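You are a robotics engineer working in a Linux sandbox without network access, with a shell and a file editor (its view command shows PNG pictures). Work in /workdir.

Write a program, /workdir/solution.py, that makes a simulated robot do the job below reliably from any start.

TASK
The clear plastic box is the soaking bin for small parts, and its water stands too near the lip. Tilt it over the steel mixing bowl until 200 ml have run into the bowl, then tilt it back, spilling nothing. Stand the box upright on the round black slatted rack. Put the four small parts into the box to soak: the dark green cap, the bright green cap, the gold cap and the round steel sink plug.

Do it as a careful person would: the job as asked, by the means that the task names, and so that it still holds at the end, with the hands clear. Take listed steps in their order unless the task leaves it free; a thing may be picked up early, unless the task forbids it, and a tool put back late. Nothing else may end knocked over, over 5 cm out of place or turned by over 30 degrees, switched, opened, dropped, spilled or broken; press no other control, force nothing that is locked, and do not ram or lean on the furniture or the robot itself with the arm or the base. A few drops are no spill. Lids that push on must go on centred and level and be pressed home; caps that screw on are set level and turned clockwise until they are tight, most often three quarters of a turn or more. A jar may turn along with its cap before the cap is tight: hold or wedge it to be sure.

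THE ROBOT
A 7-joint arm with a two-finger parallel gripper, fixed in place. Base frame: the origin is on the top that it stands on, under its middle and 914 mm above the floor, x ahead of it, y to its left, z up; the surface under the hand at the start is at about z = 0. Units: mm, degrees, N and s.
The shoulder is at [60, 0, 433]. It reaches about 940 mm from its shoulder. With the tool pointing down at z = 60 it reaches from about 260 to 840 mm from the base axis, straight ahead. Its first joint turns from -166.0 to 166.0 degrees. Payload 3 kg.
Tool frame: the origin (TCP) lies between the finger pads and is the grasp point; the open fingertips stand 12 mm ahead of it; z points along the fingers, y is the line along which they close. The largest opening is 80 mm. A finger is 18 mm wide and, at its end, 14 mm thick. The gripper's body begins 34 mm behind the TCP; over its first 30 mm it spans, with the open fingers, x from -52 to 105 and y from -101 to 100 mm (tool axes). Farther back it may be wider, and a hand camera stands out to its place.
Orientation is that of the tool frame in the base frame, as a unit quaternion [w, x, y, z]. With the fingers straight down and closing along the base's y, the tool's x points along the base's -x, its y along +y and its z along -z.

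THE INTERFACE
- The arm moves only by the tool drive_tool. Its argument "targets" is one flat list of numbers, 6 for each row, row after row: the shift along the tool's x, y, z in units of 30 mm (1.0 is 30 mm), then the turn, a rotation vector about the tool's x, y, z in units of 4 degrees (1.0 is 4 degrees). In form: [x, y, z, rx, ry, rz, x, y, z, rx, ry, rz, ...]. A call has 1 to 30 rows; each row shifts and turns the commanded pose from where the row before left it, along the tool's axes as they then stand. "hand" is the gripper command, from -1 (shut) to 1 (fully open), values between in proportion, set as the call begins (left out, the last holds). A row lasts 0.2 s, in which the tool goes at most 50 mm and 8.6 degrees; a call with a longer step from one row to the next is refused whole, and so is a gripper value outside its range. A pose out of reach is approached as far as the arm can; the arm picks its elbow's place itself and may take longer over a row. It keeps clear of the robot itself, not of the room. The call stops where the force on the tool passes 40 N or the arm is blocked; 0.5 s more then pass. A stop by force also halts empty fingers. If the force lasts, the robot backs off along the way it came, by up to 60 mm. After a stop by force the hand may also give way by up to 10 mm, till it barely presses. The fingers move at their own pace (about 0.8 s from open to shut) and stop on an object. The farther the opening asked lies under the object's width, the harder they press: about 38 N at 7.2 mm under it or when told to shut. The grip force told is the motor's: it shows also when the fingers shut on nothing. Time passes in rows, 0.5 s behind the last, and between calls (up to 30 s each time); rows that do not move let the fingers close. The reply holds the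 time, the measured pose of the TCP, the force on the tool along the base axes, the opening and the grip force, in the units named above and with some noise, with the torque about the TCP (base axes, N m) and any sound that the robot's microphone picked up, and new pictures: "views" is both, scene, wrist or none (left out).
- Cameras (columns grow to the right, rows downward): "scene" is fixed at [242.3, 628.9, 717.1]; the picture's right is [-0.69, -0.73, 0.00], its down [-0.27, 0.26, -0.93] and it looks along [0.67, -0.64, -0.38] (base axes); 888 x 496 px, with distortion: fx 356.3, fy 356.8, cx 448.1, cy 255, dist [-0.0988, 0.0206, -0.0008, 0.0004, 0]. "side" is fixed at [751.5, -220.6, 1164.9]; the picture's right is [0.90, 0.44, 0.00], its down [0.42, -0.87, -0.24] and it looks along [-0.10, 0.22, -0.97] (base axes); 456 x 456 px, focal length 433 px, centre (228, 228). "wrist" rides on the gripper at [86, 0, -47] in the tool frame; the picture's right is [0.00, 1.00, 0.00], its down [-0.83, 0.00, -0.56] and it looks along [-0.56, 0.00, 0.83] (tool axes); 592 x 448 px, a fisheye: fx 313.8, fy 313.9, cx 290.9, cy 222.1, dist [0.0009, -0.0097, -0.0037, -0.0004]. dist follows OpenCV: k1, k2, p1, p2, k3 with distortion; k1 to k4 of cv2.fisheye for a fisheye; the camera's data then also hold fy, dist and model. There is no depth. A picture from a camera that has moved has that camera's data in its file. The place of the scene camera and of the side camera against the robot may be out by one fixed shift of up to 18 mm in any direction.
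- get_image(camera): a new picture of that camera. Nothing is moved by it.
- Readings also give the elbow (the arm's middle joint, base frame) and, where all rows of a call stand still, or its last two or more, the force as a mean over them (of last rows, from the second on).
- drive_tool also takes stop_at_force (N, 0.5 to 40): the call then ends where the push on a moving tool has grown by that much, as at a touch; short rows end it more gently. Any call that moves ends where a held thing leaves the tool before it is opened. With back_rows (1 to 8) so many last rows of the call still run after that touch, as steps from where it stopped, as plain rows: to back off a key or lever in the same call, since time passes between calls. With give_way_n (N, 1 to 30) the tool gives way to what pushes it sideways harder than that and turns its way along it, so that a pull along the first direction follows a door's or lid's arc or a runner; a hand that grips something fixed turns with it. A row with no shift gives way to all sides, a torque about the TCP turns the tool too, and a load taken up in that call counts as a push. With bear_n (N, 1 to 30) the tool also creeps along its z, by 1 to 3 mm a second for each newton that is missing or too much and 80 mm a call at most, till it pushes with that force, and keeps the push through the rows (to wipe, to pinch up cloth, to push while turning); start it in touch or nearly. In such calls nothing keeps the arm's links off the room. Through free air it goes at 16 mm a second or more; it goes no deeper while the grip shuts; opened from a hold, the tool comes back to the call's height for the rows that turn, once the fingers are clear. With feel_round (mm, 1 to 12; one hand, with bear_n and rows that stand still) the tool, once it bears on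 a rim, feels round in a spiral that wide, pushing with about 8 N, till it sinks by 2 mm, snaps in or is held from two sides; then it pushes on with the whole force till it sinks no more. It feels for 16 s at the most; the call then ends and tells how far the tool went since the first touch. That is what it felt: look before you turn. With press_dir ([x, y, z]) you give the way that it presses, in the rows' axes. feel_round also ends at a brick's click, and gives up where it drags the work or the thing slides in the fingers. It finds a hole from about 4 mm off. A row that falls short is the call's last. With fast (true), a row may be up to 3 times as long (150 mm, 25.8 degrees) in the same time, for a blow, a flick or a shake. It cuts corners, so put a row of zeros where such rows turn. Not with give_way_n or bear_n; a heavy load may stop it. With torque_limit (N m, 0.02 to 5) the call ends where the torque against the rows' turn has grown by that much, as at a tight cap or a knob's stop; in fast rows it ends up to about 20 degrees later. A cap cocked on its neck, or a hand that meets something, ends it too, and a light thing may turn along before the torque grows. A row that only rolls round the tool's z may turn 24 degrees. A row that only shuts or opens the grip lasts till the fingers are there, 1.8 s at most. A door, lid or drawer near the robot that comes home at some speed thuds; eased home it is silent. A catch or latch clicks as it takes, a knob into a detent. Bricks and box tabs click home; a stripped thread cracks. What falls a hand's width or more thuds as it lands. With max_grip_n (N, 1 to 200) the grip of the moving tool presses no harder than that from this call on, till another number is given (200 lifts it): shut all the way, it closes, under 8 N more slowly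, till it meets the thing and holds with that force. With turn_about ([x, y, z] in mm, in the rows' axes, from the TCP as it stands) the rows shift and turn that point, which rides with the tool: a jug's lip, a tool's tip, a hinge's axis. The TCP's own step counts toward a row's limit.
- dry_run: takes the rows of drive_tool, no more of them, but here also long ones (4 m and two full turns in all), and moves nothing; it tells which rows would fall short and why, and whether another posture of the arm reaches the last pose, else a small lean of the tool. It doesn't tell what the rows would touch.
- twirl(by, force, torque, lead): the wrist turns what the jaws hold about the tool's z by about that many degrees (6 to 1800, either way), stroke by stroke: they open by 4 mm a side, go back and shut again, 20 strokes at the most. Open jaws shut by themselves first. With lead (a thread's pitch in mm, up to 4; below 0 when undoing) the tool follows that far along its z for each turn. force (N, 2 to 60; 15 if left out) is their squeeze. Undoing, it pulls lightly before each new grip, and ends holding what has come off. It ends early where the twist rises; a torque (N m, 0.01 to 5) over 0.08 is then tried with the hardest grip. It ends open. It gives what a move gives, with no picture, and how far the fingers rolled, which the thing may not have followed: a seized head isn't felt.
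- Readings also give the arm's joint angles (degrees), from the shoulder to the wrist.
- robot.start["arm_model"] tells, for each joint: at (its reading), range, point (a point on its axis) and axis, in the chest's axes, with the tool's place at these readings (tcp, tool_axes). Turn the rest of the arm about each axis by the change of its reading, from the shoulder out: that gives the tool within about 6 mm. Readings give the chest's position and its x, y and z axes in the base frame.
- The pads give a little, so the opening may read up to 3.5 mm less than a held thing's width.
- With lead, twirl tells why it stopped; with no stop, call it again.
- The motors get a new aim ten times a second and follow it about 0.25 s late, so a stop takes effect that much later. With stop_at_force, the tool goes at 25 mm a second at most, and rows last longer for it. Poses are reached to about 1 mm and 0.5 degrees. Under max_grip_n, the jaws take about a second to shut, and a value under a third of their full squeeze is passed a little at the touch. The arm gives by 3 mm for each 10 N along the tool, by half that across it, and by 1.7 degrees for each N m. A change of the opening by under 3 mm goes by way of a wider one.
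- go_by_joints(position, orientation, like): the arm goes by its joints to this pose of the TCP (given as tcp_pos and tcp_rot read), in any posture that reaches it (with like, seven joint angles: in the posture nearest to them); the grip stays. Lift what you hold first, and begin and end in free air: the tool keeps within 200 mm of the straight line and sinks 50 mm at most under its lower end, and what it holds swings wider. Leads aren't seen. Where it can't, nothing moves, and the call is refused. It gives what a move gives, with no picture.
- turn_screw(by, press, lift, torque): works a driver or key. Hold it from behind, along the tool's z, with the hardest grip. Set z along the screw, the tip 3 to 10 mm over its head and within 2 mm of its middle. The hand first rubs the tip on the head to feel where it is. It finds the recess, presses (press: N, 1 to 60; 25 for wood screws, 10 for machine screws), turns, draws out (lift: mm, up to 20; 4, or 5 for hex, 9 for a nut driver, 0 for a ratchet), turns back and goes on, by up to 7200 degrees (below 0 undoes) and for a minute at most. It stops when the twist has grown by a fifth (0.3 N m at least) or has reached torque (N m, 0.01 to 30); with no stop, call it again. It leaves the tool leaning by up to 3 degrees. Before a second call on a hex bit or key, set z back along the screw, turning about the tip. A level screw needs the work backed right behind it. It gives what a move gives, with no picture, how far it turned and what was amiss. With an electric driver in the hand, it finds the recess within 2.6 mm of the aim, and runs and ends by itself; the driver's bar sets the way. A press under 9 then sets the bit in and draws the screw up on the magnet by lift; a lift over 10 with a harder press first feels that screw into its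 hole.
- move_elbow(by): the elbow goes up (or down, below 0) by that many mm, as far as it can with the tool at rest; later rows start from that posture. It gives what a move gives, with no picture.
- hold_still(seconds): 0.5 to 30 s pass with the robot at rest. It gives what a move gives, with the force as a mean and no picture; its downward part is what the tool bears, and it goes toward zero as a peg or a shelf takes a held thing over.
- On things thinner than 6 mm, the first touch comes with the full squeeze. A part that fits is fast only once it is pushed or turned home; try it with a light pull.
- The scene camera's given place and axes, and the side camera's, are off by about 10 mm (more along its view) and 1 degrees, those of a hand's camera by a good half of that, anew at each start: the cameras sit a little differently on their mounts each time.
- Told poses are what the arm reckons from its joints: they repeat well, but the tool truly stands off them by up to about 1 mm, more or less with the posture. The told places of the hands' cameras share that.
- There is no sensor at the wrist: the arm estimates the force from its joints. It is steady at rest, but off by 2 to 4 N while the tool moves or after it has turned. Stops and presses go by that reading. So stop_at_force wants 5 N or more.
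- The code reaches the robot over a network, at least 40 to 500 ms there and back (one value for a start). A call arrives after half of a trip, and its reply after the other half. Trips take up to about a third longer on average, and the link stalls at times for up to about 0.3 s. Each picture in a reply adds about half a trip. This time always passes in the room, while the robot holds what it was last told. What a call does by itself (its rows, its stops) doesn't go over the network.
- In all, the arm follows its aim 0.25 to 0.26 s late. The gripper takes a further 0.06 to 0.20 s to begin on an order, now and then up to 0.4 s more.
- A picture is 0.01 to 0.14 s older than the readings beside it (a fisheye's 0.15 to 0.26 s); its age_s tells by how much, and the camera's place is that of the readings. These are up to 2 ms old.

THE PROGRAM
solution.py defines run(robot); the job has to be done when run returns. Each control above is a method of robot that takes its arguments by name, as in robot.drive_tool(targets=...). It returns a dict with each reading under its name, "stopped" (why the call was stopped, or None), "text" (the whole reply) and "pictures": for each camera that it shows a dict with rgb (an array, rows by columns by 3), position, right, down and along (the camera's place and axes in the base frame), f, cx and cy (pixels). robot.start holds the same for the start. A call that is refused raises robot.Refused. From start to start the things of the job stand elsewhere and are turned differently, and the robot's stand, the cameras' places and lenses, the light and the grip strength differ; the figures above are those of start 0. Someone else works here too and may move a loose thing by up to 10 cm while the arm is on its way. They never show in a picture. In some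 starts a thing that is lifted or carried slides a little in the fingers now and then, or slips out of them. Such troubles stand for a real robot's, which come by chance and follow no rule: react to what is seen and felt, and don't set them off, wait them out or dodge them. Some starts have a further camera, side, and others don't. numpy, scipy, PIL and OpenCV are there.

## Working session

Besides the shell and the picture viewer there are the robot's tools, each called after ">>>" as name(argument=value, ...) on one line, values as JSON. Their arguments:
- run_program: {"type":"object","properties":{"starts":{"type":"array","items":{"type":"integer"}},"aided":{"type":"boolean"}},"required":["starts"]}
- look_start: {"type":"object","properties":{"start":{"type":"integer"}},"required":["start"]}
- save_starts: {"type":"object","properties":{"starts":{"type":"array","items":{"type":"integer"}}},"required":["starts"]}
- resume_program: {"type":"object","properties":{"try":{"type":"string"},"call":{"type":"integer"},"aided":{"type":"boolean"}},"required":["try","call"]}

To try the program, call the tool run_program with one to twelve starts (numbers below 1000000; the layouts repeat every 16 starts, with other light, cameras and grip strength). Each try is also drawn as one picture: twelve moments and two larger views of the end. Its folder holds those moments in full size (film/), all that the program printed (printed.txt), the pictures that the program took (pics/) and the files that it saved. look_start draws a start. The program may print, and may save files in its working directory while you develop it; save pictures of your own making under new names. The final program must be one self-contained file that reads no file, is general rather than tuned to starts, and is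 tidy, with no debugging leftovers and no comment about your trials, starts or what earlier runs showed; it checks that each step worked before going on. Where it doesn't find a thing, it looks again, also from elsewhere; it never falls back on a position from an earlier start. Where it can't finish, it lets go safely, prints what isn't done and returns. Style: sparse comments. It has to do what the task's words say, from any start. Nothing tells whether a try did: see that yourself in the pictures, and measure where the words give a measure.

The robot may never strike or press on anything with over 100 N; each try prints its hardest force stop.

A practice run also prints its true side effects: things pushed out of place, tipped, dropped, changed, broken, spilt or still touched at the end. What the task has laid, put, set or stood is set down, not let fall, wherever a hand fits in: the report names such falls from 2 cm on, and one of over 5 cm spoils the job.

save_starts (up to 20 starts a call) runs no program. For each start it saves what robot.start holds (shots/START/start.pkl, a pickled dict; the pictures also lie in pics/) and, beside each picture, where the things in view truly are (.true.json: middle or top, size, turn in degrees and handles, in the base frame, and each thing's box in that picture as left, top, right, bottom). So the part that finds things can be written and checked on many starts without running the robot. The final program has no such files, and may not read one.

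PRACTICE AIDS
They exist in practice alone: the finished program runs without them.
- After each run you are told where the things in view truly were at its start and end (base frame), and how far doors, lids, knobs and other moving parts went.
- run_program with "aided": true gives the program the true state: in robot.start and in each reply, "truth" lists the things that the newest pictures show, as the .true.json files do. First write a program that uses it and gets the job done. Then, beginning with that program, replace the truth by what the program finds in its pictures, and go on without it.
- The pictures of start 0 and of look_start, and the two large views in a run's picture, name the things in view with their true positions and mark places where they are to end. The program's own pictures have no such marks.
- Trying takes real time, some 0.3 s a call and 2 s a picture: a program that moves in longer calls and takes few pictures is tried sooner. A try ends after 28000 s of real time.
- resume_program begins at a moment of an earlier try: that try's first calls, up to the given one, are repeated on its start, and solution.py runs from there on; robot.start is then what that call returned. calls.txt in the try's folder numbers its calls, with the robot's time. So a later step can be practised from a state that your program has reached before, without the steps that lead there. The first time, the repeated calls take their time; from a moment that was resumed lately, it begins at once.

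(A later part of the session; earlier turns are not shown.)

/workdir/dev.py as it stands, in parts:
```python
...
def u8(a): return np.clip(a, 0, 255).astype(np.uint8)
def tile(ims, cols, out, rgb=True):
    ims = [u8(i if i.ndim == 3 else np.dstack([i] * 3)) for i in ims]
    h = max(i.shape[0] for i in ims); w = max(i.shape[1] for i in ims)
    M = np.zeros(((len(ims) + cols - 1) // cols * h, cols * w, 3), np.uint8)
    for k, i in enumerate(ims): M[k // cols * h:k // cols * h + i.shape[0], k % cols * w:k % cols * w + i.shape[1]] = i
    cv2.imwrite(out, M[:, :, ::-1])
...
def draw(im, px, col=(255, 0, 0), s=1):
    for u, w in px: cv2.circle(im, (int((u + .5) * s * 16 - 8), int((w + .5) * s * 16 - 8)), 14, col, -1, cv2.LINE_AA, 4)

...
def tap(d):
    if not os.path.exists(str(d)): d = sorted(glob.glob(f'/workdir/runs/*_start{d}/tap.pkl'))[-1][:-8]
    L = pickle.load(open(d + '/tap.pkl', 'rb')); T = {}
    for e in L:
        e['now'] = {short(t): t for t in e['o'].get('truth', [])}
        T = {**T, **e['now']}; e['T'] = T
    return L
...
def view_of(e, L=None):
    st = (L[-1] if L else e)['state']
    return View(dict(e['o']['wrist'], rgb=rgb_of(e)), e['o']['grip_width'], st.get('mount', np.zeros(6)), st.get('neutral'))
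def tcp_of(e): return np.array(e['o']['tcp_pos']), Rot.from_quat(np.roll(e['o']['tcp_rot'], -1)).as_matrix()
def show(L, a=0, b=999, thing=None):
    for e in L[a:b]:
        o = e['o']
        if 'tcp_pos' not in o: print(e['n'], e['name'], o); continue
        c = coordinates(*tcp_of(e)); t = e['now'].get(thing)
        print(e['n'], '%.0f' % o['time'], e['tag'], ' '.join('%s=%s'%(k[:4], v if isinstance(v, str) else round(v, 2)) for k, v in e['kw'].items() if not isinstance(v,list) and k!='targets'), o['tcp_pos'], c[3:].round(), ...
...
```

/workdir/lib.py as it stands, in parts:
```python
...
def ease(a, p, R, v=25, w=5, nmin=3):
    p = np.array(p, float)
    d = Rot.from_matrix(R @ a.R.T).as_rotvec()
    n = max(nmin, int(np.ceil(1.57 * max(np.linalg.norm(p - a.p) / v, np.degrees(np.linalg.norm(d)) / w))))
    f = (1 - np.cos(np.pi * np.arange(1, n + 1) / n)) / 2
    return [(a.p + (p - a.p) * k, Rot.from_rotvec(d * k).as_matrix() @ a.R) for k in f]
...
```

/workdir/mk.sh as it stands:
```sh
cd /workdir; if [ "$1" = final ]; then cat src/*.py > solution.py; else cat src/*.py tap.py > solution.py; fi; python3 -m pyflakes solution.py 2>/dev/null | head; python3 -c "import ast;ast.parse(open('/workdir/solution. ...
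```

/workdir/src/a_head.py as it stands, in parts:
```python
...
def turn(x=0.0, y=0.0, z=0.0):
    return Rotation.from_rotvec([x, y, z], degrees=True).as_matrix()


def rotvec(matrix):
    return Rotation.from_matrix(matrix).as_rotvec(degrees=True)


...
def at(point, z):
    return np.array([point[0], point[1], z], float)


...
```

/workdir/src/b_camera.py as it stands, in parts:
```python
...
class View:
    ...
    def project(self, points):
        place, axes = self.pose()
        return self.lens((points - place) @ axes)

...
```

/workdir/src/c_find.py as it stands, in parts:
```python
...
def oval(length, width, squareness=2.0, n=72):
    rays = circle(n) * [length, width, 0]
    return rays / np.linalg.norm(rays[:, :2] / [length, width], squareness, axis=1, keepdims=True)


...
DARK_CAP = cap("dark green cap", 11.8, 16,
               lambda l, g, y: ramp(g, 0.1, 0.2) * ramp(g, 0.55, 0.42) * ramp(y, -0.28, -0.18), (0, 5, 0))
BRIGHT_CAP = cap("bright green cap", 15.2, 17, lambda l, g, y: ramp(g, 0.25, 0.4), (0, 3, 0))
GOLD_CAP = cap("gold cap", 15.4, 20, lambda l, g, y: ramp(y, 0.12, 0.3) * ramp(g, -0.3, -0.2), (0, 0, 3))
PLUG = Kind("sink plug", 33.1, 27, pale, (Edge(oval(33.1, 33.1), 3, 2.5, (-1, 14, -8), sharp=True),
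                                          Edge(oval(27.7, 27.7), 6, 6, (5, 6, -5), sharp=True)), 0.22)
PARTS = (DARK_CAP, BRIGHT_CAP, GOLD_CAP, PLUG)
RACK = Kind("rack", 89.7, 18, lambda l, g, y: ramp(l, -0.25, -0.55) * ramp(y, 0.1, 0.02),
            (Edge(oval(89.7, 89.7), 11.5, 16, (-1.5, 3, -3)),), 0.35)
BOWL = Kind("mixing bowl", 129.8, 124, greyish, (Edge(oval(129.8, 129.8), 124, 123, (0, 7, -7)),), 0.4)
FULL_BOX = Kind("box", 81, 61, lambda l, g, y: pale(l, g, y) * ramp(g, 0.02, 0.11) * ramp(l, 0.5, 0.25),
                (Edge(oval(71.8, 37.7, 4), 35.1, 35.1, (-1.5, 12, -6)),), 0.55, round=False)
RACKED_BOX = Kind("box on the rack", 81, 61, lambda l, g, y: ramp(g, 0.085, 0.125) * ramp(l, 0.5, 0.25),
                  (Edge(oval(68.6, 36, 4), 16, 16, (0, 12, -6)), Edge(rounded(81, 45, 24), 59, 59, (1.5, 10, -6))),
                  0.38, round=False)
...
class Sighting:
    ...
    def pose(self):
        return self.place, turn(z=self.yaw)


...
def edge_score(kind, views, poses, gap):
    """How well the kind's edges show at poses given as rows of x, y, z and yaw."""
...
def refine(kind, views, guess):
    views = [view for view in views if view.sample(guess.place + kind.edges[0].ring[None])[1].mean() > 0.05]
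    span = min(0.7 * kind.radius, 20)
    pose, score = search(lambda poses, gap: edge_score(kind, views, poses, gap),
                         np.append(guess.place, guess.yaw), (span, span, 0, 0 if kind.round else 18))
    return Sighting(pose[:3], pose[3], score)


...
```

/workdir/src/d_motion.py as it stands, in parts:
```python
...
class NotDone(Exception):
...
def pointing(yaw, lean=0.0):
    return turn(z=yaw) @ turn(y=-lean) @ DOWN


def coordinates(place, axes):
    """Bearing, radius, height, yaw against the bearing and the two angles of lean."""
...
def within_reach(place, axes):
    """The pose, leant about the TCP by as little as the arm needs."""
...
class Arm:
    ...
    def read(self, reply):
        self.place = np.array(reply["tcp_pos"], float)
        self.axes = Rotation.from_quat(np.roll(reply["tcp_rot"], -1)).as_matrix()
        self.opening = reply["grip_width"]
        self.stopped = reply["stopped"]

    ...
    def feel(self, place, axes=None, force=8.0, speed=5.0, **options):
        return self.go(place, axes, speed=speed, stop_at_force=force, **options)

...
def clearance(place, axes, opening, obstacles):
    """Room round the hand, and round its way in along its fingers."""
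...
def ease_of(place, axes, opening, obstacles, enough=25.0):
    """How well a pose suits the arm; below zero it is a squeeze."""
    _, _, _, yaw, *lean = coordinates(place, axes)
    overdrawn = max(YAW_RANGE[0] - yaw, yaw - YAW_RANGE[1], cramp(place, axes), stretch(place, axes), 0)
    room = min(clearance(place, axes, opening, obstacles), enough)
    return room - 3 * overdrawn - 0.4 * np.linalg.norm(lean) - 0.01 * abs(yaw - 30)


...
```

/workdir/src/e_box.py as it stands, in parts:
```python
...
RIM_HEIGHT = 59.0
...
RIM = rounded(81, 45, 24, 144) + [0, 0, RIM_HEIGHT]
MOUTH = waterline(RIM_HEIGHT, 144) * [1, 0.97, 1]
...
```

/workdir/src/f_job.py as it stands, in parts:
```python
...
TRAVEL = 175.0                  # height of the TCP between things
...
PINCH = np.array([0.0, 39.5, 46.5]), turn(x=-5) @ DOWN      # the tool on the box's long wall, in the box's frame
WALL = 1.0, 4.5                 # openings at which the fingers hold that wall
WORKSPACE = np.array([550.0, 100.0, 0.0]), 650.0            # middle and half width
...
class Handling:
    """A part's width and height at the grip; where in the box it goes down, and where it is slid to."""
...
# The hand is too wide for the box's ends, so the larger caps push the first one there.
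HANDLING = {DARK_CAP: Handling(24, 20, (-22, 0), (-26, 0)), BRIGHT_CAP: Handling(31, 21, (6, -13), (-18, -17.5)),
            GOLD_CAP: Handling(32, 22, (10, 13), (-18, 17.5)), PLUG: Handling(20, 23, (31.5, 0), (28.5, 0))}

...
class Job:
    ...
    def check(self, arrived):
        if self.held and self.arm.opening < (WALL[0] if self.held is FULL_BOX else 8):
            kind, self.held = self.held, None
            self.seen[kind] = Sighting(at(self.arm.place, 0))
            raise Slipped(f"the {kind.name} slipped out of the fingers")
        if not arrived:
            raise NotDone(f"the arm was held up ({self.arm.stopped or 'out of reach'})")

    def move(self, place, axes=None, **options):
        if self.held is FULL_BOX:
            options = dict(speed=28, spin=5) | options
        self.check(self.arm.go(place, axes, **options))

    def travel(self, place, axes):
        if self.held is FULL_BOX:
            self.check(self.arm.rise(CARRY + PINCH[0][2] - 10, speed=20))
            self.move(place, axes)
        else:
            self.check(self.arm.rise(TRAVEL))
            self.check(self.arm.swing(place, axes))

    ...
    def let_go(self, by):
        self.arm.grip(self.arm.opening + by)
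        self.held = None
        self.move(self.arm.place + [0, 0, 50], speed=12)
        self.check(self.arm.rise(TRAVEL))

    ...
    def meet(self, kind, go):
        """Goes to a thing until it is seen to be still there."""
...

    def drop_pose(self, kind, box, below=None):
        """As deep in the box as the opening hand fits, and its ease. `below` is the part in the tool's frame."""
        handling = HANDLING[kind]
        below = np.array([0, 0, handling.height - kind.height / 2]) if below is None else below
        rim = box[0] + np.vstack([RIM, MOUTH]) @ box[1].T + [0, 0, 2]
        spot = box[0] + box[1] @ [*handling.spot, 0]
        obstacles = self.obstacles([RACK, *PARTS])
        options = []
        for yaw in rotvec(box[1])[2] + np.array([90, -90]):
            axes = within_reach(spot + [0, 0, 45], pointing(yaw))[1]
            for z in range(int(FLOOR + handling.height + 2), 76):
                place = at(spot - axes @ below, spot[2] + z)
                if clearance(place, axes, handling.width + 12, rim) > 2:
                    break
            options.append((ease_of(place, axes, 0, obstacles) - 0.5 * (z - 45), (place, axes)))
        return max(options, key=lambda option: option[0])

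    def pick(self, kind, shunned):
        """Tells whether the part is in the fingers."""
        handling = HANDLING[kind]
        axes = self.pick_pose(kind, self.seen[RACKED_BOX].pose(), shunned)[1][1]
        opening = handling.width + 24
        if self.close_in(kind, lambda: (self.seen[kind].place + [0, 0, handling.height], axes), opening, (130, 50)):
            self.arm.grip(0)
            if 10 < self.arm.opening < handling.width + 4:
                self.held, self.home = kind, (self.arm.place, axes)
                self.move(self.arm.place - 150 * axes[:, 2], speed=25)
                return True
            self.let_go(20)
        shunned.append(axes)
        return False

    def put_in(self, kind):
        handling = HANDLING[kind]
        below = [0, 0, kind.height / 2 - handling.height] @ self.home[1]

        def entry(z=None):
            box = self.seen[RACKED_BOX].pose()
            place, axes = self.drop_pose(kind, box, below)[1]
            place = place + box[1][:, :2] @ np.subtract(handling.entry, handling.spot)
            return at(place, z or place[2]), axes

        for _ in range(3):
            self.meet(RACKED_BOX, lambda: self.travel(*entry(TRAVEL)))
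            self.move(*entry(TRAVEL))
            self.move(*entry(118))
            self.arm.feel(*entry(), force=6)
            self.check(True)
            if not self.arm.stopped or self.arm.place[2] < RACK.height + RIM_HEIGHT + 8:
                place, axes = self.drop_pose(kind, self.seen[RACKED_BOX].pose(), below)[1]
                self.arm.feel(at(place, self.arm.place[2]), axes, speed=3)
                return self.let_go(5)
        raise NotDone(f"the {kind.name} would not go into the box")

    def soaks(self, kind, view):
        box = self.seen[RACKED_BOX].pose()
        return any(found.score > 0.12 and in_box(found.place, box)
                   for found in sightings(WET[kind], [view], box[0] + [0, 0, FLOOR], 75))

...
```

```bash
cd /workdir && python3 - <<'E'
from dev import *
L=tap('runs/031_start233')
for e in L[120:134]:
    print(e['n'],e['tag'][-25:],e['state']['seen'].get('sink plug'),e['T']['plug']['centre'], e['o'].get('tcp_pos'))
print(L[-1]['state']['mount'])
ims=[]
for n in (128,130,135):
    v=view_of(L[n],L); im=u8(v.rgb).copy()
    if n<135:
        t=at(L[n]['T']['plug']['centre'],0); s=L[n+1]['state']['seen']['sink plug'][0]
        draw(im,v.project(t+oval(33.1,33.1)+[0,0,3]),(255,0,0)); draw(im,v.project(s+oval(33.1,33.1)+[0,0,3]),(0,0,255))
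    ims.append(cv2.resize(im[100:400,140:440],None,fx=1.8,fy=1.8))
tile(ims,3,'v/m.png')
E
```

```text
120 soak/put_in/let_go/grip (array([701.74,  96.47,   0.  ]), np.float64(0.0), np.float64(0.3183817982358548)) [700.0, 96.0, 14.0] [300.5, -7.5, 51.9]
121 oak/put_in/let_go/move/go (array([701.74,  96.47,   0.  ]), np.float64(0.0), np.float64(0.3183817982358548)) [700.0, 96.0, 14.0] [300.2, -7.4, 101.8]
122 oak/put_in/let_go/rise/go (array([701.74,  96.47,   0.  ]), np.float64(0.0), np.float64(0.3183817982358548)) [700.0, 96.0, 14.0] [300.4, -7.4, 175.4]
123 soak (array([701.74,  96.47,   0.  ]), np.float64(0.0), np.float64(0.3183817982358548)) [700.0, 96.0, 14.0] [300.4, -7.4, 175.2]
124 find/look_at/travel/swing (array([701.74,  96.47,   0.  ]), np.float64(0.0), np.float64(0.3183817982358548)) [700.0, 96.0, 14.0] [672.6, 92.6, 259.6]
125 soak/find/look_at (array([701.74,  96.47,   0.  ]), np.float64(0.0), np.float64(0.3183817982358548)) [700.0, 96.0, 14.0] [672.4, 92.3, 259.8]
126 ick/close_in/travel/swing (array([703.34,  97.9 ,   0.  ]), np.float64(0.0), np.float64(0.34286035367304546)) [700.0, 96.0, 14.0] [703.7, 98.2, 183.2]
127 oak/pick/close_in/feel/go (array([703.34,  97.9 ,   0.  ]), np.float64(0.0), np.float64(0.34286035367304546)) [700.0, 96.0, 14.0] [703.3, 98.4, 152.2]
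128 oak/pick/close_in/confirm (array([703.34,  97.9 ,   0.  ]), np.float64(0.0), np.float64(0.34286035367304546)) [700.0, 96.0, 14.0] [703.3, 98.4, 152.4]
129 oak/pick/close_in/feel/go (array([703.04,  97.35,   0.  ]), np.float64(0.0), np.float64(0.40462276339530945)) [700.0, 96.0, 14.0] [703.6, 97.1, 73.5]
130 oak/pick/close_in/confirm (array([703.04,  97.35,   0.  ]), np.float64(0.0), np.float64(0.40462276339530945)) [700.0, 96.0, 14.0] [703.5, 97.1, 73.5]
131 oak/pick/close_in/feel/go (array([704.79,  94.4 ,   0.  ]), np.float64(0.0), np.float64(0.2713151276111603)) [700.0, 96.0, 14.0] [705.2, 94.2, 23.0]
132 soak/pick/grip (array([704.79,  94.4 ,   0.  ]), np.float64(0.0), np.float64(0.2713151276111603)) [700.0, 94.0, 14.0] [705.2, 94.3, 23.1]
133 soak/pick/move/go (array([704.79,  94.4 ,   0.  ]), np.float64(0.0), np.float64(0.2713151276111603)) [700.0, 95.0, 163.0] [704.4, 94.4, 172.3]
[ 0.64  5.81 -1.38  0.38  0.19  0.74]
```

View /workdir/v/m.png

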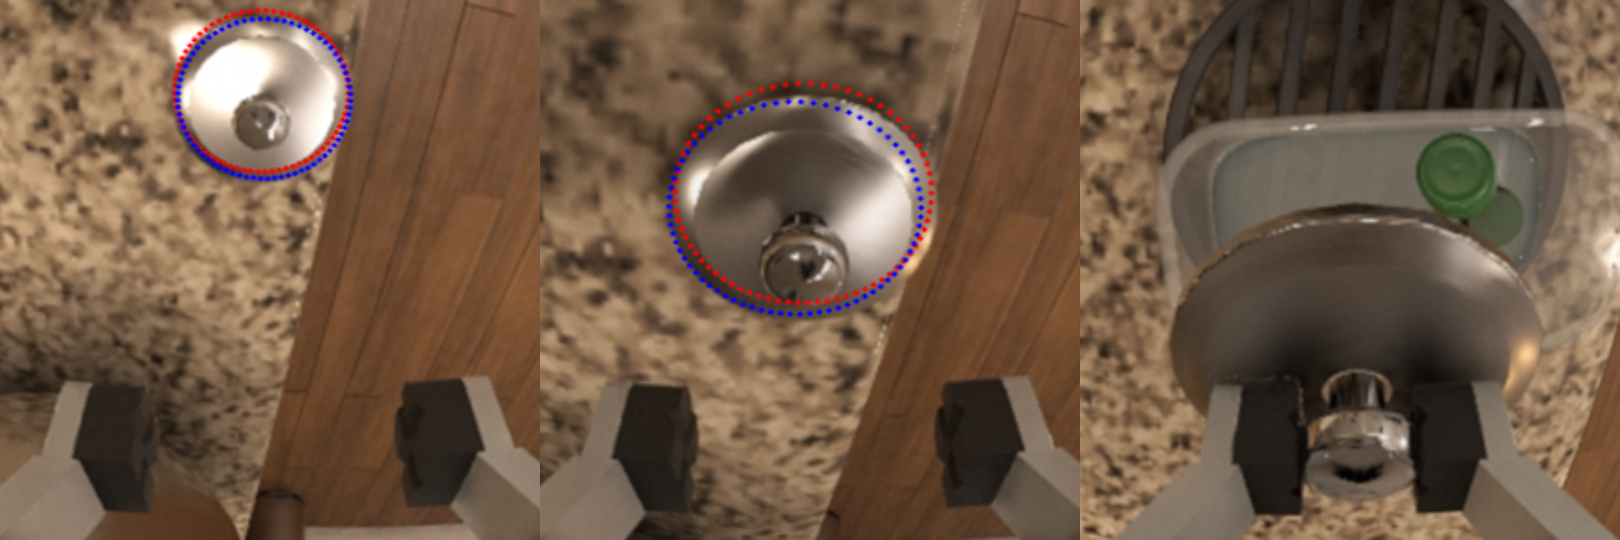

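```bash
cd /workdir && python3 - <<'E'
import re
p='src/f_job.py'; s=open(p).read()
s=s.replace('''HANDLING = {DARK_CAP: Handling(24, 20, (-22, 0), (-26, 0)), BRIGHT_CAP: Handling(31, 21, (6, -13), (-18, -17.5)),
            GOLD_CAP: Handling(32, 22, (10, 13), (-18, 17.5)), PLUG: Handling(20, 23, (31.5, 0), (28.5, 0))}''',
'''HANDLING = {DARK_CAP: Handling(24, 20, (-22, 0), (-29, 0)), BRIGHT_CAP: Handling(31, 21, (6, -13), (-20, -17.5)),
            GOLD_CAP: Handling(32, 22, (10, 13), (-20, 17.5)), PLUG: Handling(20, 23, (29.5, 0), (29.5, 0))}''')
a=s.index('    def drop_pose'); b=s.index('    def pick(self')
s=s[:a]+'''    def drop_pose(self, kind, box, foot=None):
        """As deep in the box as the opening hand fits, and its ease. `foot` is the part's, in the tool's frame."""
        handling = HANDLING[kind]
        foot = np.array([0, 0, handling.height]) if foot is None else foot
        rim = box[0] + np.vstack([RIM, MOUTH]) @ box[1].T + [0, 0, 2]
        spot = box[0] + box[1] @ [*handling.spot, 0]
        obstacles = self.obstacles([RACK, *PARTS])
        options = []
        for yaw in rotvec(box[1])[2] + np.array([90, -90]):
            axes = within_reach(spot + [0, 0, 40], pointing(yaw))[1]
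            for z in range(DEEPEST, 76):
                place = at(spot - axes @ foot, spot[2] + z)
                if clearance(place, axes, handling.width + 6, rim) > 2:
                    break
            options.append((ease_of(place, axes, 0, obstacles) - 0.5 * (z - 45), (place, axes)))
        return max(options, key=lambda option: option[0])

'''+s[b:]
a=s.index('    def put_in'); b=s.index('    def soaks')
s=s[:a]+'''    def entry_pose(self, kind, foot, z=None):
        """The pose that has the part's foot over its entry, at height z or else as deep as it goes."""
        handling, box = HANDLING[kind], self.seen[RACKED_BOX].pose()
        place, axes = self.drop_pose(kind, box, foot)[1]
        place, axes = within_reach(at(place, z or place[2]), axes)
        return at(box[0] + box[1] @ [*handling.entry, 0] - axes @ foot, place[2]), axes

    def put_in(self, kind):
        """A part that meets the rim may sit off the fingers' middle, so it is tried to either side."""
        for offset in 0, 5, -5, 9, -9:
            foot = [0, 0, -HANDLING[kind].height] @ self.home[1] + [offset, 0, 0]
            self.meet(RACKED_BOX, lambda: self.travel(*self.entry_pose(kind, foot, TRAVEL)))
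            self.move(*self.entry_pose(kind, foot, TRAVEL))
            self.move(*self.entry_pose(kind, foot, 118))
            self.arm.feel(*self.entry_pose(kind, foot), force=6)
            self.check(True)
            if not self.arm.stopped or self.arm.place[2] < RACK.height + RIM_HEIGHT + 8:
                place, axes = self.drop_pose(kind, self.seen[RACKED_BOX].pose(), foot)[1]
                self.arm.feel(at(place, self.arm.place[2]), axes, speed=3)
                return self.let_go(5)
        raise NotDone(f"the {kind.name} would not go into the box")

'''+s[b:]
s=s.replace('''WALL = 1.0, 4.5 ''','''DEEPEST = 34                    # height of the TCP in the box at which the fingers clear a cap
WALL = 1.0, 4.5 ''')
open(p,'w').write(s)
E
python3 - <<'E'
from dev import *
import glob
# plug offset in the hand at the grip, over all aided runs
out=[]
for f in sorted(glob.glob('/workdir/runs/0[23]*/tap.pkl')):
    L=tap(f[:-8])
    for i,e in enumerate(L):
        if e['tag'].endswith('pick/move/go') and e['state'].get('held')=='sink plug' and 'plug' in e['now'] and e['o']['grip_width']>10:
            p,R=tcp_of(e); r=(np.array(e['now']['plug']['centre'])-p)@R
            out.append((f[-20:-8],round(r[0],1)))
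print(len(out),sorted(v for _,v in out))
print([o for o in out if abs(o[1])>3])
# planned drop heights
class R: start=dict(tcp_pos=[0,0,0],tcp_rot=[0,0,1,0],grip_width=80,stopped=None)
for d in sorted(glob.glob('/workdir/runs/031*/tap.pkl')):
    L=tap(d[:-8]); j=Job(R); st=L[-1]['state']
    j.seen[RACK]=Sighting(st['seen']['rack'][0]); j.seen[BOWL]=Sighting(st['seen']['mixing bowl'][0])
    print(d[-11:-8],[(round(j.drop_pose(k,st['box'])[1][0][2]-18),np.round(coordinates(*j.drop_pose(k,st['box'])[1])[3:]).tolist()) for k in PARTS])
E
```

```text
36 [np.float64(-1.4), np.float64(-1.4), np.float64(-0.9), np.float64(-0.6), np.float64(-0.3), np.float64(-0.1), np.float64(-0.1), np.float64(-0.1), np.float64(0.2), np.float64(0.2), np.float64(0.3), np.float64(0.3), np.float64(0.4), np.float64(0.5), np.float64(0.5), np.float64(0.6), np.float64(0.6), np.float64(0.6), np.float64(0.6), np.float64(0.7), np.float64(0.7), np.float64(0.7), np.float64(0.7), np.float64(0.8), np.float64(0.9), np.float64(1.0), np.float64(1.0), np.float64(1.0), np.float64(1.1), np.float64(1.1), np.float64(1.1), np.float64(1.6), np.float64(1.7), np.float64(2.0), np.float64(2.2), np.float64(4.3)]
[('031_start233', np.float64(4.3))]
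224 [(34, [-42.0, 0.0, 0.0]), (34, [-41.0, 0.0, 0.0]), (34, [-46.0, 0.0, 0.0]), (34, [-49.0, 0.0, 0.0])]
225 [(34, [91.0, 0.0, 0.0]), (34, [95.0, 0.0, 0.0]), (34, [88.0, 0.0, 0.0]), (34, [91.0, 0.0, 0.0])]
226 [(34, [110.0, 0.0, 0.0]), (34, [112.0, 0.0, 0.0]), (34, [106.0, 0.0, 0.0]), (34, [106.0, 0.0, 0.0])]
231 [(34, [172.0, -0.0, 3.0]), (40, [174.0, -0.0, 10.0]), (34, [-5.0, 0.0, 0.0]), (34, [187.0, -0.0, 3.0])]
233 [(36, [186.0, 0.0, 7.0]), (44, [189.0, -0.0, 13.0]), (34, [8.0, 0.0, 0.0]), (34, [21.0, 0.0, 2.0])]
234 [(34, [57.0, 0.0, 0.0]), (34, [62.0, 0.0, 0.0]), (34, [55.0, 0.0, 0.0]), (34, [63.0, 0.0, 0.0])]
```

```bash
cd /workdir && sh mk.sh
```

```text
(no output)
```

>>> run_program(starts=[233,227,228,229,230,247], aided=true)

```text
start 233: the program ran to its end; ended at 205 s after 70 calls; force stops 0; side effects: none; picture: runs/032_start233/film.png
truly, at the start (base frame, mm): food box middle [573.0, -130.0, 30.0], turned -10.0 degrees; steel mixing bowl middle [947.0, 4.0, 63.0], turned 154.0 degrees; trivet middle [266.0, -29.0, 9.0], turned 178.0 degrees; green bottle cap middle [720.0, 0.0, 8.0], turned 180.0 degrees; plug middle [700.0, 96.0, 14.0], turned -171.0 degrees; lid middle [500.0, 10.0, 10.0], turned 180.0 degrees; lid middle [400.0, 20.0, 9.0], turned 180.0 degrees
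truly, at the end (base frame, mm): food box middle [573.0, -130.0, 30.0], turned -10.0 degrees; steel mixing bowl middle [947.0, 4.0, 63.0], turned 154.0 degrees; trivet middle [266.0, -29.0, 9.0], turned 178.0 degrees; green bottle cap middle [720.0, 0.0, 8.0], turned 180.0 degrees; plug middle [700.0, 96.0, 14.0], turned -171.0 degrees; lid middle [500.0, 10.0, 10.0], turned 180.0 degrees; lid middle [400.0, 20.0, 9.0], turned 180.0 degrees
Not done: the pour and all after it, as the box could not be held.

start 227: the program ran to its end; ended at 386 s after 134 calls; force stops 0; side effects: none; picture: runs/032_start227/film.png
truly, at the start (base frame, mm): food box middle [551.0, 289.0, 30.0], turned 25.0 degrees; steel mixing bowl middle [639.0, 624.0, 63.0], turned 45.0 degrees; trivet middle [347.0, 149.0, 9.0], turned 37.0 degrees; green bottle cap middle [509.0, 509.0, 8.0], turned -135.0 degrees; plug middle [357.0, 466.0, 14.0], turned 78.0 degrees; lid middle [346.0, 361.0, 10.0], turned -135.0 degrees; lid middle [269.0, 297.0, 9.0], turned -135.0 degrees
truly, at the end (base frame, mm): food box middle [344.0, 148.0, 48.0], turned 57.0 degrees; steel mixing bowl middle [639.0, 624.0, 63.0], turned 45.0 degrees; trivet middle [347.0, 149.0, 9.0], turned 37.0 degrees; green bottle cap middle [320.0, 112.0, 30.0], turned 138.0 degrees; plug middle [359.0, 171.0, 36.0], turned 138.0 degrees; lid middle [319.0, 141.0, 32.0], turned -40.0 degrees; lid middle [347.0, 121.0, 31.0], turned -131.0 degrees; white enamel bowl middle [276.0, -99.0, 39.0], turned -135.0 degrees

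start 228: the program ran to its end; ended at 330 s after 133 calls; force stops 0; side effects: none; picture: runs/032_start228/film.png
truly, at the start (base frame, mm): food box middle [607.0, -184.0, 30.0], turned -98.0 degrees; steel mixing bowl middle [878.0, -116.0, 63.0], turned -89.0 degrees; trivet middle [356.0, -157.0, 9.0], turned -89.0 degrees; green bottle cap middle [620.0, 0.0, 8.0], turned 180.0 degrees; plug middle [362.0, 101.0, 14.0], turned -12.0 degrees; lid middle [400.0, 10.0, 10.0], turned 180.0 degrees; lid middle [300.0, 20.0, 9.0], turned 180.0 degrees
truly, at the end (base frame, mm): food box middle [353.0, -158.0, 48.0], turned -163.0 degrees; steel mixing bowl middle [878.0, -116.0, 63.0], turned -89.0 degrees; trivet middle [356.0, -157.0, 9.0], turned -89.0 degrees; green bottle cap middle [305.0, -167.0, 30.0], turned 76.0 degrees; plug middle [379.0, -149.0, 44.0], turned -137.0 degrees; lid middle [327.0, -149.0, 32.0], turned -180.0 degrees; lid middle [340.0, -180.0, 31.0], turned 88.0 degrees; white enamel bowl middle [25.0, -265.0, 39.0], turned 180.0 degrees; butcher block board middle [440.0, -515.0, 19.0], turned 180.0 degrees

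start 229: the program ran to its end; ended at 370 s after 134 calls; force stops 0; side effects: none; picture: runs/032_start229/film.png
truly, at the start (base frame, mm): food box middle [731.0, -173.0, 30.0], turned 92.0 degrees; steel mixing bowl middle [972.0, -28.0, 63.0], turned -30.0 degrees; trivet middle [413.0, -112.0, 9.0], turned 180.0 degrees; green bottle cap middle [770.0, 0.0, 8.0], turned 180.0 degrees; plug middle [514.0, 95.0, 14.0], turned -33.0 degrees; lid middle [550.0, 10.0, 10.0], turned 180.0 degrees; lid middle [450.0, 20.0, 9.0], turned 180.0 degrees
truly, at the end (base frame, mm): food box middle [412.0, -110.0, 48.0], turned -3.0 degrees; steel mixing bowl middle [972.0, -28.0, 63.0], turned -30.0 degrees; trivet middle [413.0, -112.0, 9.0], turned 180.0 degrees; green bottle cap middle [366.0, -104.0, 30.0], turned -92.0 degrees; plug middle [443.0, -112.0, 36.0], turned 14.0 degrees; lid middle [393.0, -93.0, 32.0], turned 11.0 degrees; lid middle [391.0, -127.0, 31.0], turned -6.0 degrees; white enamel bowl middle [175.0, -265.0, 39.0], turned 180.0 degrees

start 230: the program ran to its end; ended at 359 s after 135 calls; force stops 0; side effects: none; picture: runs/032_start230/film.png
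truly, at the start (base frame, mm): food box middle [630.0, -128.0, 30.0], turned -48.0 degrees; steel mixing bowl middle [884.0, -95.0, 63.0], turned -5.0 degrees; trivet middle [310.0, -170.0, 9.0], turned 88.0 degrees; green bottle cap middle [620.0, 0.0, 8.0], turned 180.0 degrees; plug middle [484.0, 77.0, 14.0], turned 27.0 degrees; lid middle [400.0, 10.0, 10.0], turned 180.0 degrees; lid middle [300.0, 20.0, 9.0], turned 180.0 degrees
truly, at the end (base frame, mm): food box middle [304.0, -167.0, 48.0], turned 177.0 degrees; steel mixing bowl middle [884.0, -95.0, 63.0], turned -5.0 degrees; trivet middle [310.0, -170.0, 9.0], turned 88.0 degrees; green bottle cap middle [258.0, -160.0, 30.0], turned 63.0 degrees; plug middle [332.0, -169.0, 36.0], turned 73.0 degrees; lid middle [287.0, -149.0, 32.0], turned -124.0 degrees; lid middle [284.0, -183.0, 31.0], turned 73.0 degrees; white enamel bowl middle [25.0, -265.0, 39.0], turned 180.0 degrees; butcher block board middle [440.0, -515.0, 19.0], turned 180.0 degrees; kataifi pastry strip middle [420.0, -592.0, 126.0]; kataifi pastry strip middle [421.0, -589.0, 114.0]

start 247: the program ran to its end; ended at 388 s after 151 calls; force stops 0; side effects: none; picture: runs/032_start247/film.png
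truly, at the start (base frame, mm): food box middle [742.0, -203.0, 30.0], turned -180.0 degrees; steel mixing bowl middle [970.0, -100.0, 63.0], turned 180.0 degrees; trivet middle [266.0, -52.0, 9.0], turned -13.0 degrees; green bottle cap middle [770.0, 0.0, 8.0], turned 180.0 degrees; plug middle [606.0, 91.0, 14.0], turned -80.0 degrees; lid middle [550.0, 10.0, 10.0], turned 180.0 degrees; lid middle [450.0, 20.0, 9.0], turned 180.0 degrees; kataifi pastry strip middle [570.0, -592.0, 126.0]; kataifi pastry strip middle [571.0, -589.0, 114.0]; peeled shrimp middle [191.0, -487.0, 13.0]; kataifi pastry strip middle [616.0, -593.0, 128.0]; peeled shrimp middle [156.0, -468.0, 19.0]; white enamel bowl middle [175.0, -265.0, 39.0], turned 180.0 degrees; kataifi pastry strip middle [612.0, -601.0, 117.0]; glass bowl middle [140.0, -500.0, 41.0], turned 180.0 degrees
truly, at the end (base frame, mm): food box middle [284.0, -51.0, 48.0], turned 77.0 degrees; steel mixing bowl middle [970.0, -100.0, 63.0], turned 180.0 degrees; trivet middle [266.0, -52.0, 9.0], turned -13.0 degrees; green bottle cap middle [298.0, -8.0, 30.0], turned -3.0 degrees; plug middle [278.0, -80.0, 40.0], turned 48.0 degrees; lid middle [305.0, -37.0, 32.0], turned 136.0 degrees; lid middle [272.0, -27.0, 31.0], turned 177.0 degrees; white enamel bowl middle [175.0, -265.0, 39.0], turned 180.0 degrees; lemon middle [-10.0, -240.0, 29.0], turned -150.0 degrees
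```

```bash
cd /workdir; python3 ana.py q runs/032_start22* runs/032_start230 runs/032_start247; python3 - <<'E'
from dev import *
L=tap('runs/032_start233')
show(L,14,45,'box')
E
```

```text
== s/032_start227 calls 135
  88 soak/put_in/feel/go dark SLID [ 5. 16. -0.] [329, 124, 30]->[323, 115, 30] tilt 0
  109 k/put_in/let_go/grip box moved [345, 150, 48]->[343, 148, 48] tilt 0
  z [34, 34, 34, 34] box-rack [-3. -1.] err [-2. -1.  0.] 1 [([-43, 1, 12], 0), ([-21, -17, 13], 0), ([-19, 17, 14], 0), ([27, 0, 18], 0)]
== s/032_start228 calls 134
  87 soak/put_in/feel/go dark SLID [ 7. 18. -1.] [329, -163, 30]->[321, -162, 30] tilt 0
  107 soak/put_in/feel/go dark SLID [-5. 19.  0.] [319, -161, 30]->[308, -165, 30] tilt 0
  126 soak/put_in/feel/go STOP z=62 15: the force on the tool chan
  z [34, 34, 34, 44] box-rack [-3. -1.] err [-1. -1.  0.] 1 [([-49, 5, 12], 0), ([-19, -17, 13], 0), ([-22, 16, 14], 0), ([27, 1, 26], 16)]
== s/032_start229 calls 135
  88 soak/put_in/feel/go dark SLID [ -8. -20.   0.] [384, -106, 30]->[378, -102, 30] tilt 0
  108 soak/put_in/feel/go dark SLID [  7. -21.   0.] [378, -102, 30]->[367, -104, 30] tilt 0
  z [34, 34, 34, 34] box-rack [-1.  2.] err [-0.  0.  0.] 0 [([-46, 4, 12], 0), ([-20, -18, 13], 0), ([-20, 16, 14], 0), ([31, 0, 18], 0)]
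== s/032_start230 calls 136
  87 soak/put_in/feel/go dark SLID [ 7. 17.  0.] [280, -167, 30]->[271, -164, 30] tilt 0
  107 soak/put_in/feel/go dark SLID [  6. -25.   0.] [269, -161, 30]->[262, -161, 30] tilt 0
  108 k/put_in/let_go/grip box moved [309, -169, 48]->[304, -167, 48] tilt 0
  z [34, 34, 33, 34] box-rack [-6.  3.] err [-1.  2.  0.] -1 [([-46, 5, 12], 0), ([-19, -17, 13], 0), ([-18, 17, 14], 0), ([28, -1, 18], 0)]
== s/032_start247 calls 152
  105 soak/put_in/feel/go dark SLID [ 9. 17. -2.] [288, -24, 30]->[294, -16, 30] tilt 0
  125 soak/put_in/feel/go dark SLID [  5. -26.  -0.] [297, -15, 30]->[297, -11, 30] tilt 0
  126 k/put_in/let_go/grip box moved [282, -53, 48]->[284, -51, 48] tilt 0
  z [34, 40, 33, 35] box-rack [18.  1.] err [-1.  1.  0.] -1 [([-45, 4, 12], 0), ([-21, -17, 13], 0), ([-18, 17, 14], 0), ([30, 1, 22], 3)]
14 51 get_bearings/find/look_at view=wrist [548.5, -119.3, 260.3] [ 0. -0. -0.] w 80.0 F 0.8  ([573.0, -130.0, 30.0], -10.0, 0, [0.0, 61.0])
15 54 get_bearings/look_at/travel/swing  [548.0, -120.2, 190.5] [-0.  0. -0.] w 80.0 F 2.1  ([573.0, -130.0, 30.0], -10.0, 0, [0.0, 61.0])
16 55 get_bearings/look_at view=wrist [547.9, -120.1, 190.5] [-0.  0. -0.] w 80.0 F 1.7  ([573.0, -130.0, 30.0], -10.0, 0, [0.0, 61.0])
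17 59 get_bearings/look_at/travel/swing  [548.2, -120.4, 189.8] [100.  -0.   0.] w 80.0 F -2.2  ([573.0, -130.0, 30.0], -10.0, 0, [0.0, 61.0])
18 60 get_bearings/look_at view=wrist [548.3, -120.3, 189.8] [100.  -0.   0.] w 80.0 F -2.4  ([573.0, -130.0, 30.0], -10.0, 0, [0.0, 61.0])
19 67 bring_box/take_box/close_in/travel/swing  [584.5, -78.2, 206.2] [-1. -5.  0.] w 80.0 F 1.2  ([573.0, -130.0, 30.0], -10.0, 0, [0.0, 61.0])
20 71 bring_box/take_box/close_in/feel/go stop=15 hand=-0.1 [583.2, -82.7, 151.5] [-0. -5. -0.] w 35.7 F 0.5  ([573.0, -130.0, 30.0], -10.0, 0, [0.0, 61.0])
21 72 bring_box/take_box/close_in/confirm view=wrist [583.3, -82.7, 151.6] [-0. -5. -0.] w 35.7 F 0.4  ([573.0, -130.0, 30.0], -10.0, 0, [0.0, 61.0])
22 77 bring_box/take_box/close_in/feel/go stop=15 hand=-0.1 [582.1, -88.5, 85.8] [ 0. -5. -0.] w 35.7 F 0.5  ([573.0, -130.0, 30.0], -10.0, 0, [0.0, 61.0])
23 78 bring_box/take_box/close_in/confirm view=wrist [582.1, -88.6, 85.9] [ 0. -5. -0.] w 35.7 F 0.4  ([573.0, -130.0, 30.0], -10.0, 0, [0.0, 61.0])
24 81 bring_box/take_box/close_in/move/go  [583.9, -79.8, 185.9] [-1. -5. -0.] w 35.7 F -0.8  ([573.0, -130.0, 30.0], -10.0, 0, [0.0, 61.0])
25 83 bring_box/give_back/rise/go  [584.4, -80.0, 225.3] [-1. -5. -0.] w 35.7 F -0.6  ([573.0, -130.0, 30.0], -10.0, 0, [0.0, 61.0])
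26 86 bring_box/find/look_at/travel/swing  [546.1, -123.8, 259.6] [100.  -0.  -0.] w 35.7 F -4.9  ([573.0, -130.0, 30.0], -10.0, 0, [0.0, 61.0])
27 88 bring_box/find/look_at view=wrist [546.1, -123.7, 259.4] [100.  -0.  -0.] w 35.7 F -5.0  ([573.0, -130.0, 30.0], -10.0, 0, [0.0, 61.0])
28 93 bring_box/take_box/close_in/travel/swing  [584.2, -78.5, 206.3] [-1. -5. -0.] w 35.7 F 0.7  ([573.0, -130.0, 30.0], -10.0, 0, [0.0, 61.0])
29 97 bring_box/take_box/close_in/feel/go stop=15 hand=-0.1 [583.5, -83.6, 151.4] [-0. -5. -0.] w 35.7 F -0.9  ([573.0, -130.0, 30.0], -10.0, 0, [0.0, 61.0])
30 98 bring_box/take_box/close_in/confirm view=wrist [583.6, -83.6, 151.5] [-0. -5. -0.] w 35.7 F -1.0  ([573.0, -130.0, 30.0], -10.0, 0, [0.0, 61.0])
31 100 bring_box/take_box/close_in/move/go  [584.0, -80.1, 185.8] [-1. -5.  0.] w 35.7 F -2.1  ([573.0, -130.0, 30.0], -10.0, 0, [0.0, 61.0])
32 102 bring_box/give_back/rise/go  [584.1, -80.2, 224.6] [-1. -5.  0.] w 35.7 F -2.1  ([573.0, -130.0, 30.0], -10.0, 0, [0.0, 61.0])
33 105 bring_box/find/look_at/travel/swing  [546.6, -123.7, 260.4] [-70.   0.   0.] w 35.7 F 1.0  ([573.0, -130.0, 30.0], -10.0, 0, [0.0, 61.0])
34 106 bring_box/find/look_at view=wrist [546.6, -123.5, 260.2] [-70.   0.   0.] w 35.7 F 0.7  ([573.0, -130.0, 30.0], -10.0, 0, [0.0, 61.0])
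35 110 bring_box/take_box/close_in/travel/swing  [585.4, -77.5, 206.2] [-1. -5.  0.] w 35.7 F 0.0  ([573.0, -130.0, 30.0], -10.0, 0, [0.0, 61.0])
36 114 bring_box/take_box/close_in/feel/go stop=15 hand=-0.1 [584.6, -82.2, 151.3] [-1. -5.  0.] w 35.7 F -0.3  ([573.0, -130.0, 30.0], -10.0, 0, [0.0, 61.0])
37 115 bring_box/take_box/close_in/confirm view=wrist [584.6, -82.1, 151.5] [-1. -5.  0.] w 35.7 F -0.4  ([573.0, -130.0, 30.0], -10.0, 0, [0.0, 61.0])
38 120 bring_box/take_box/close_in/feel/go stop=15 hand=-0.1 [582.5, -87.9, 85.9] [-0. -5. -0.] w 35.7 F -0.5  ([573.0, -130.0, 30.0], -10.0, 0, [0.0, 61.0])
39 121 bring_box/take_box/close_in/confirm view=wrist [582.4, -87.8, 86.0] [-0. -5. -0.] w 35.7 F -0.4  ([573.0, -130.0, 30.0], -10.0, 0, [0.0, 61.0])
40 124 bring_box/take_box/close_in/move/go  [584.1, -79.3, 185.6] [-1. -5.  0.] w 35.7 F -0.2  ([573.0, -130.0, 30.0], -10.0, 0, [0.0, 61.0])
41 126 bring_box/give_back/rise/go  [583.6, -79.6, 224.9] [-1. -5.  0.] w 35.7 F -0.4  ([573.0, -130.0, 30.0], -10.0, 0, [0.0, 61.0])
42 129 bring_box/find/look_at/travel/swing  [546.3, -123.5, 260.4] [50. -0. -0.] w 35.7 F -2.5  ([573.0, -130.0, 30.0], -10.0, 0, [0.0, 61.0])
43 130 bring_box/find/look_at view=wrist [546.3, -123.3, 260.2] [50. -0. -0.] w 35.7 F -2.4  ([573.0, -130.0, 30.0], -10.0, 0, [0.0, 61.0])
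44 134 bring_box/take_box/close_in/travel/swing  [584.0, -77.8, 206.7] [-1. -5.  0.] w 35.7 F 1.3  ([573.0, -130.0, 30.0], -10.0, 0, [0.0, 61.0])
```

```bash
cd /workdir && python3 - <<'E'
from dev import *
for d in ('runs/031_start233','runs/032_start233'):
    L=tap(d); print(d, L[-1]['state']['mount'], L[-1]['state']['neutral'])
    for i,e in enumerate(L):
        if e['tag'].endswith('take_box/close_in/confirm'):
            v=view_of(e,L); s=e['state']['seen']['box']; t=e['T']['box']
            f=refine(FULL_BOX,[v],Sighting(s[0],s[1]))
            tr=np.array([[*t['centre'][:2],0,t['yaw']]])
            print(e['n'],round(e['o']['tcp_pos'][2]),s[0].round(1),round(s[1],1),'->',f.place.round(1),round(f.yaw,1),round(f.score,2),'truth',edge_score(FULL_BOX,[v],tr,1.5).round(2))
L=tap('runs/032_start233'); L0=tap('runs/031_start233')
ims=[]
for LL,n in ((L,21),(L,23),(L,30),(L0,21),(L0,23),(L,18)):
    v=view_of(LL[n],LL); im=u8(v.rgb).copy(); t=LL[n]['T']['box']
    draw(im,v.project(at(t['centre'],35.1)+oval(71.8,37.7,4,36)@turn(z=t['yaw']).T)); ims.append(im)
tile(ims,3,'v/m.png')
E
```

```text
runs/031_start233 [ 0.64  5.81 -1.38  0.38  0.19  0.74] [ 4.85 -0.22  0.38]
21 151 [ 575.5 -130.4    0. ] 350.7 -> [ 575.2 -130.4    0. ] 350.5 0.74 truth [0.43]
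23 86 [ 575.2 -130.4    0. ] 350.5 -> [ 574.7 -131.2    0. ] 350.4 0.58 truth [0.12]
runs/032_start233 [ 0.46  6.13 -2.27  0.39  0.19  0.82] [ 4.86 -0.22  0.38]
21 152 [ 575.5 -130.8    0. ] 350.7 -> [ 575.3 -130.8    0. ] 350.5 0.62 truth [0.35]
23 86 [ 575.3 -130.8    0. ] 350.5 -> [ 573.8 -132.8    0. ] 348.1 0.48 truth [0.1]
30 152 [ 575.9 -131.3    0. ] 350.7 -> [ 579.1 -131.3    0. ] 350.2 0.5 truth [0.41]
37 152 [ 576.7 -130.4    0. ] 350.5 -> [ 575.2 -130.6    0. ] 350.3 0.63 truth [0.42]
39 86 [ 575.2 -130.6    0. ] 350.3 -> [ 573.5 -132.9    0. ] 348.0 0.5 truth [0.12]
46 150 [ 575.6 -130.9    0. ] 350.5 -> [ 575.3 -130.7    0. ] 350.5 0.62 truth [0.38]
48 87 [ 575.3 -130.7    0. ] 350.5 -> [ 573.6 -132.7    0. ] 347.8 0.48 truth [0.15]
55 151 [ 576.5 -131.     0. ] 350.5 -> [ 575.  -130.8    0. ] 350.5 0.62 truth [0.39]
57 86 [ 575.  -130.8    0. ] 350.5 -> [ 573.6 -133.4    0. ] 347.0 0.44 truth [0.11]
64 150 [ 575.8 -130.8    0. ] 350.5 -> [ 575.  -130.8    0. ] 350.3 0.63 truth [0.4]
66 87 [ 575.  -130.8    0. ] 350.3 -> [ 573.5 -133.1    0. ] 348.0 0.48 truth [0.12]
```

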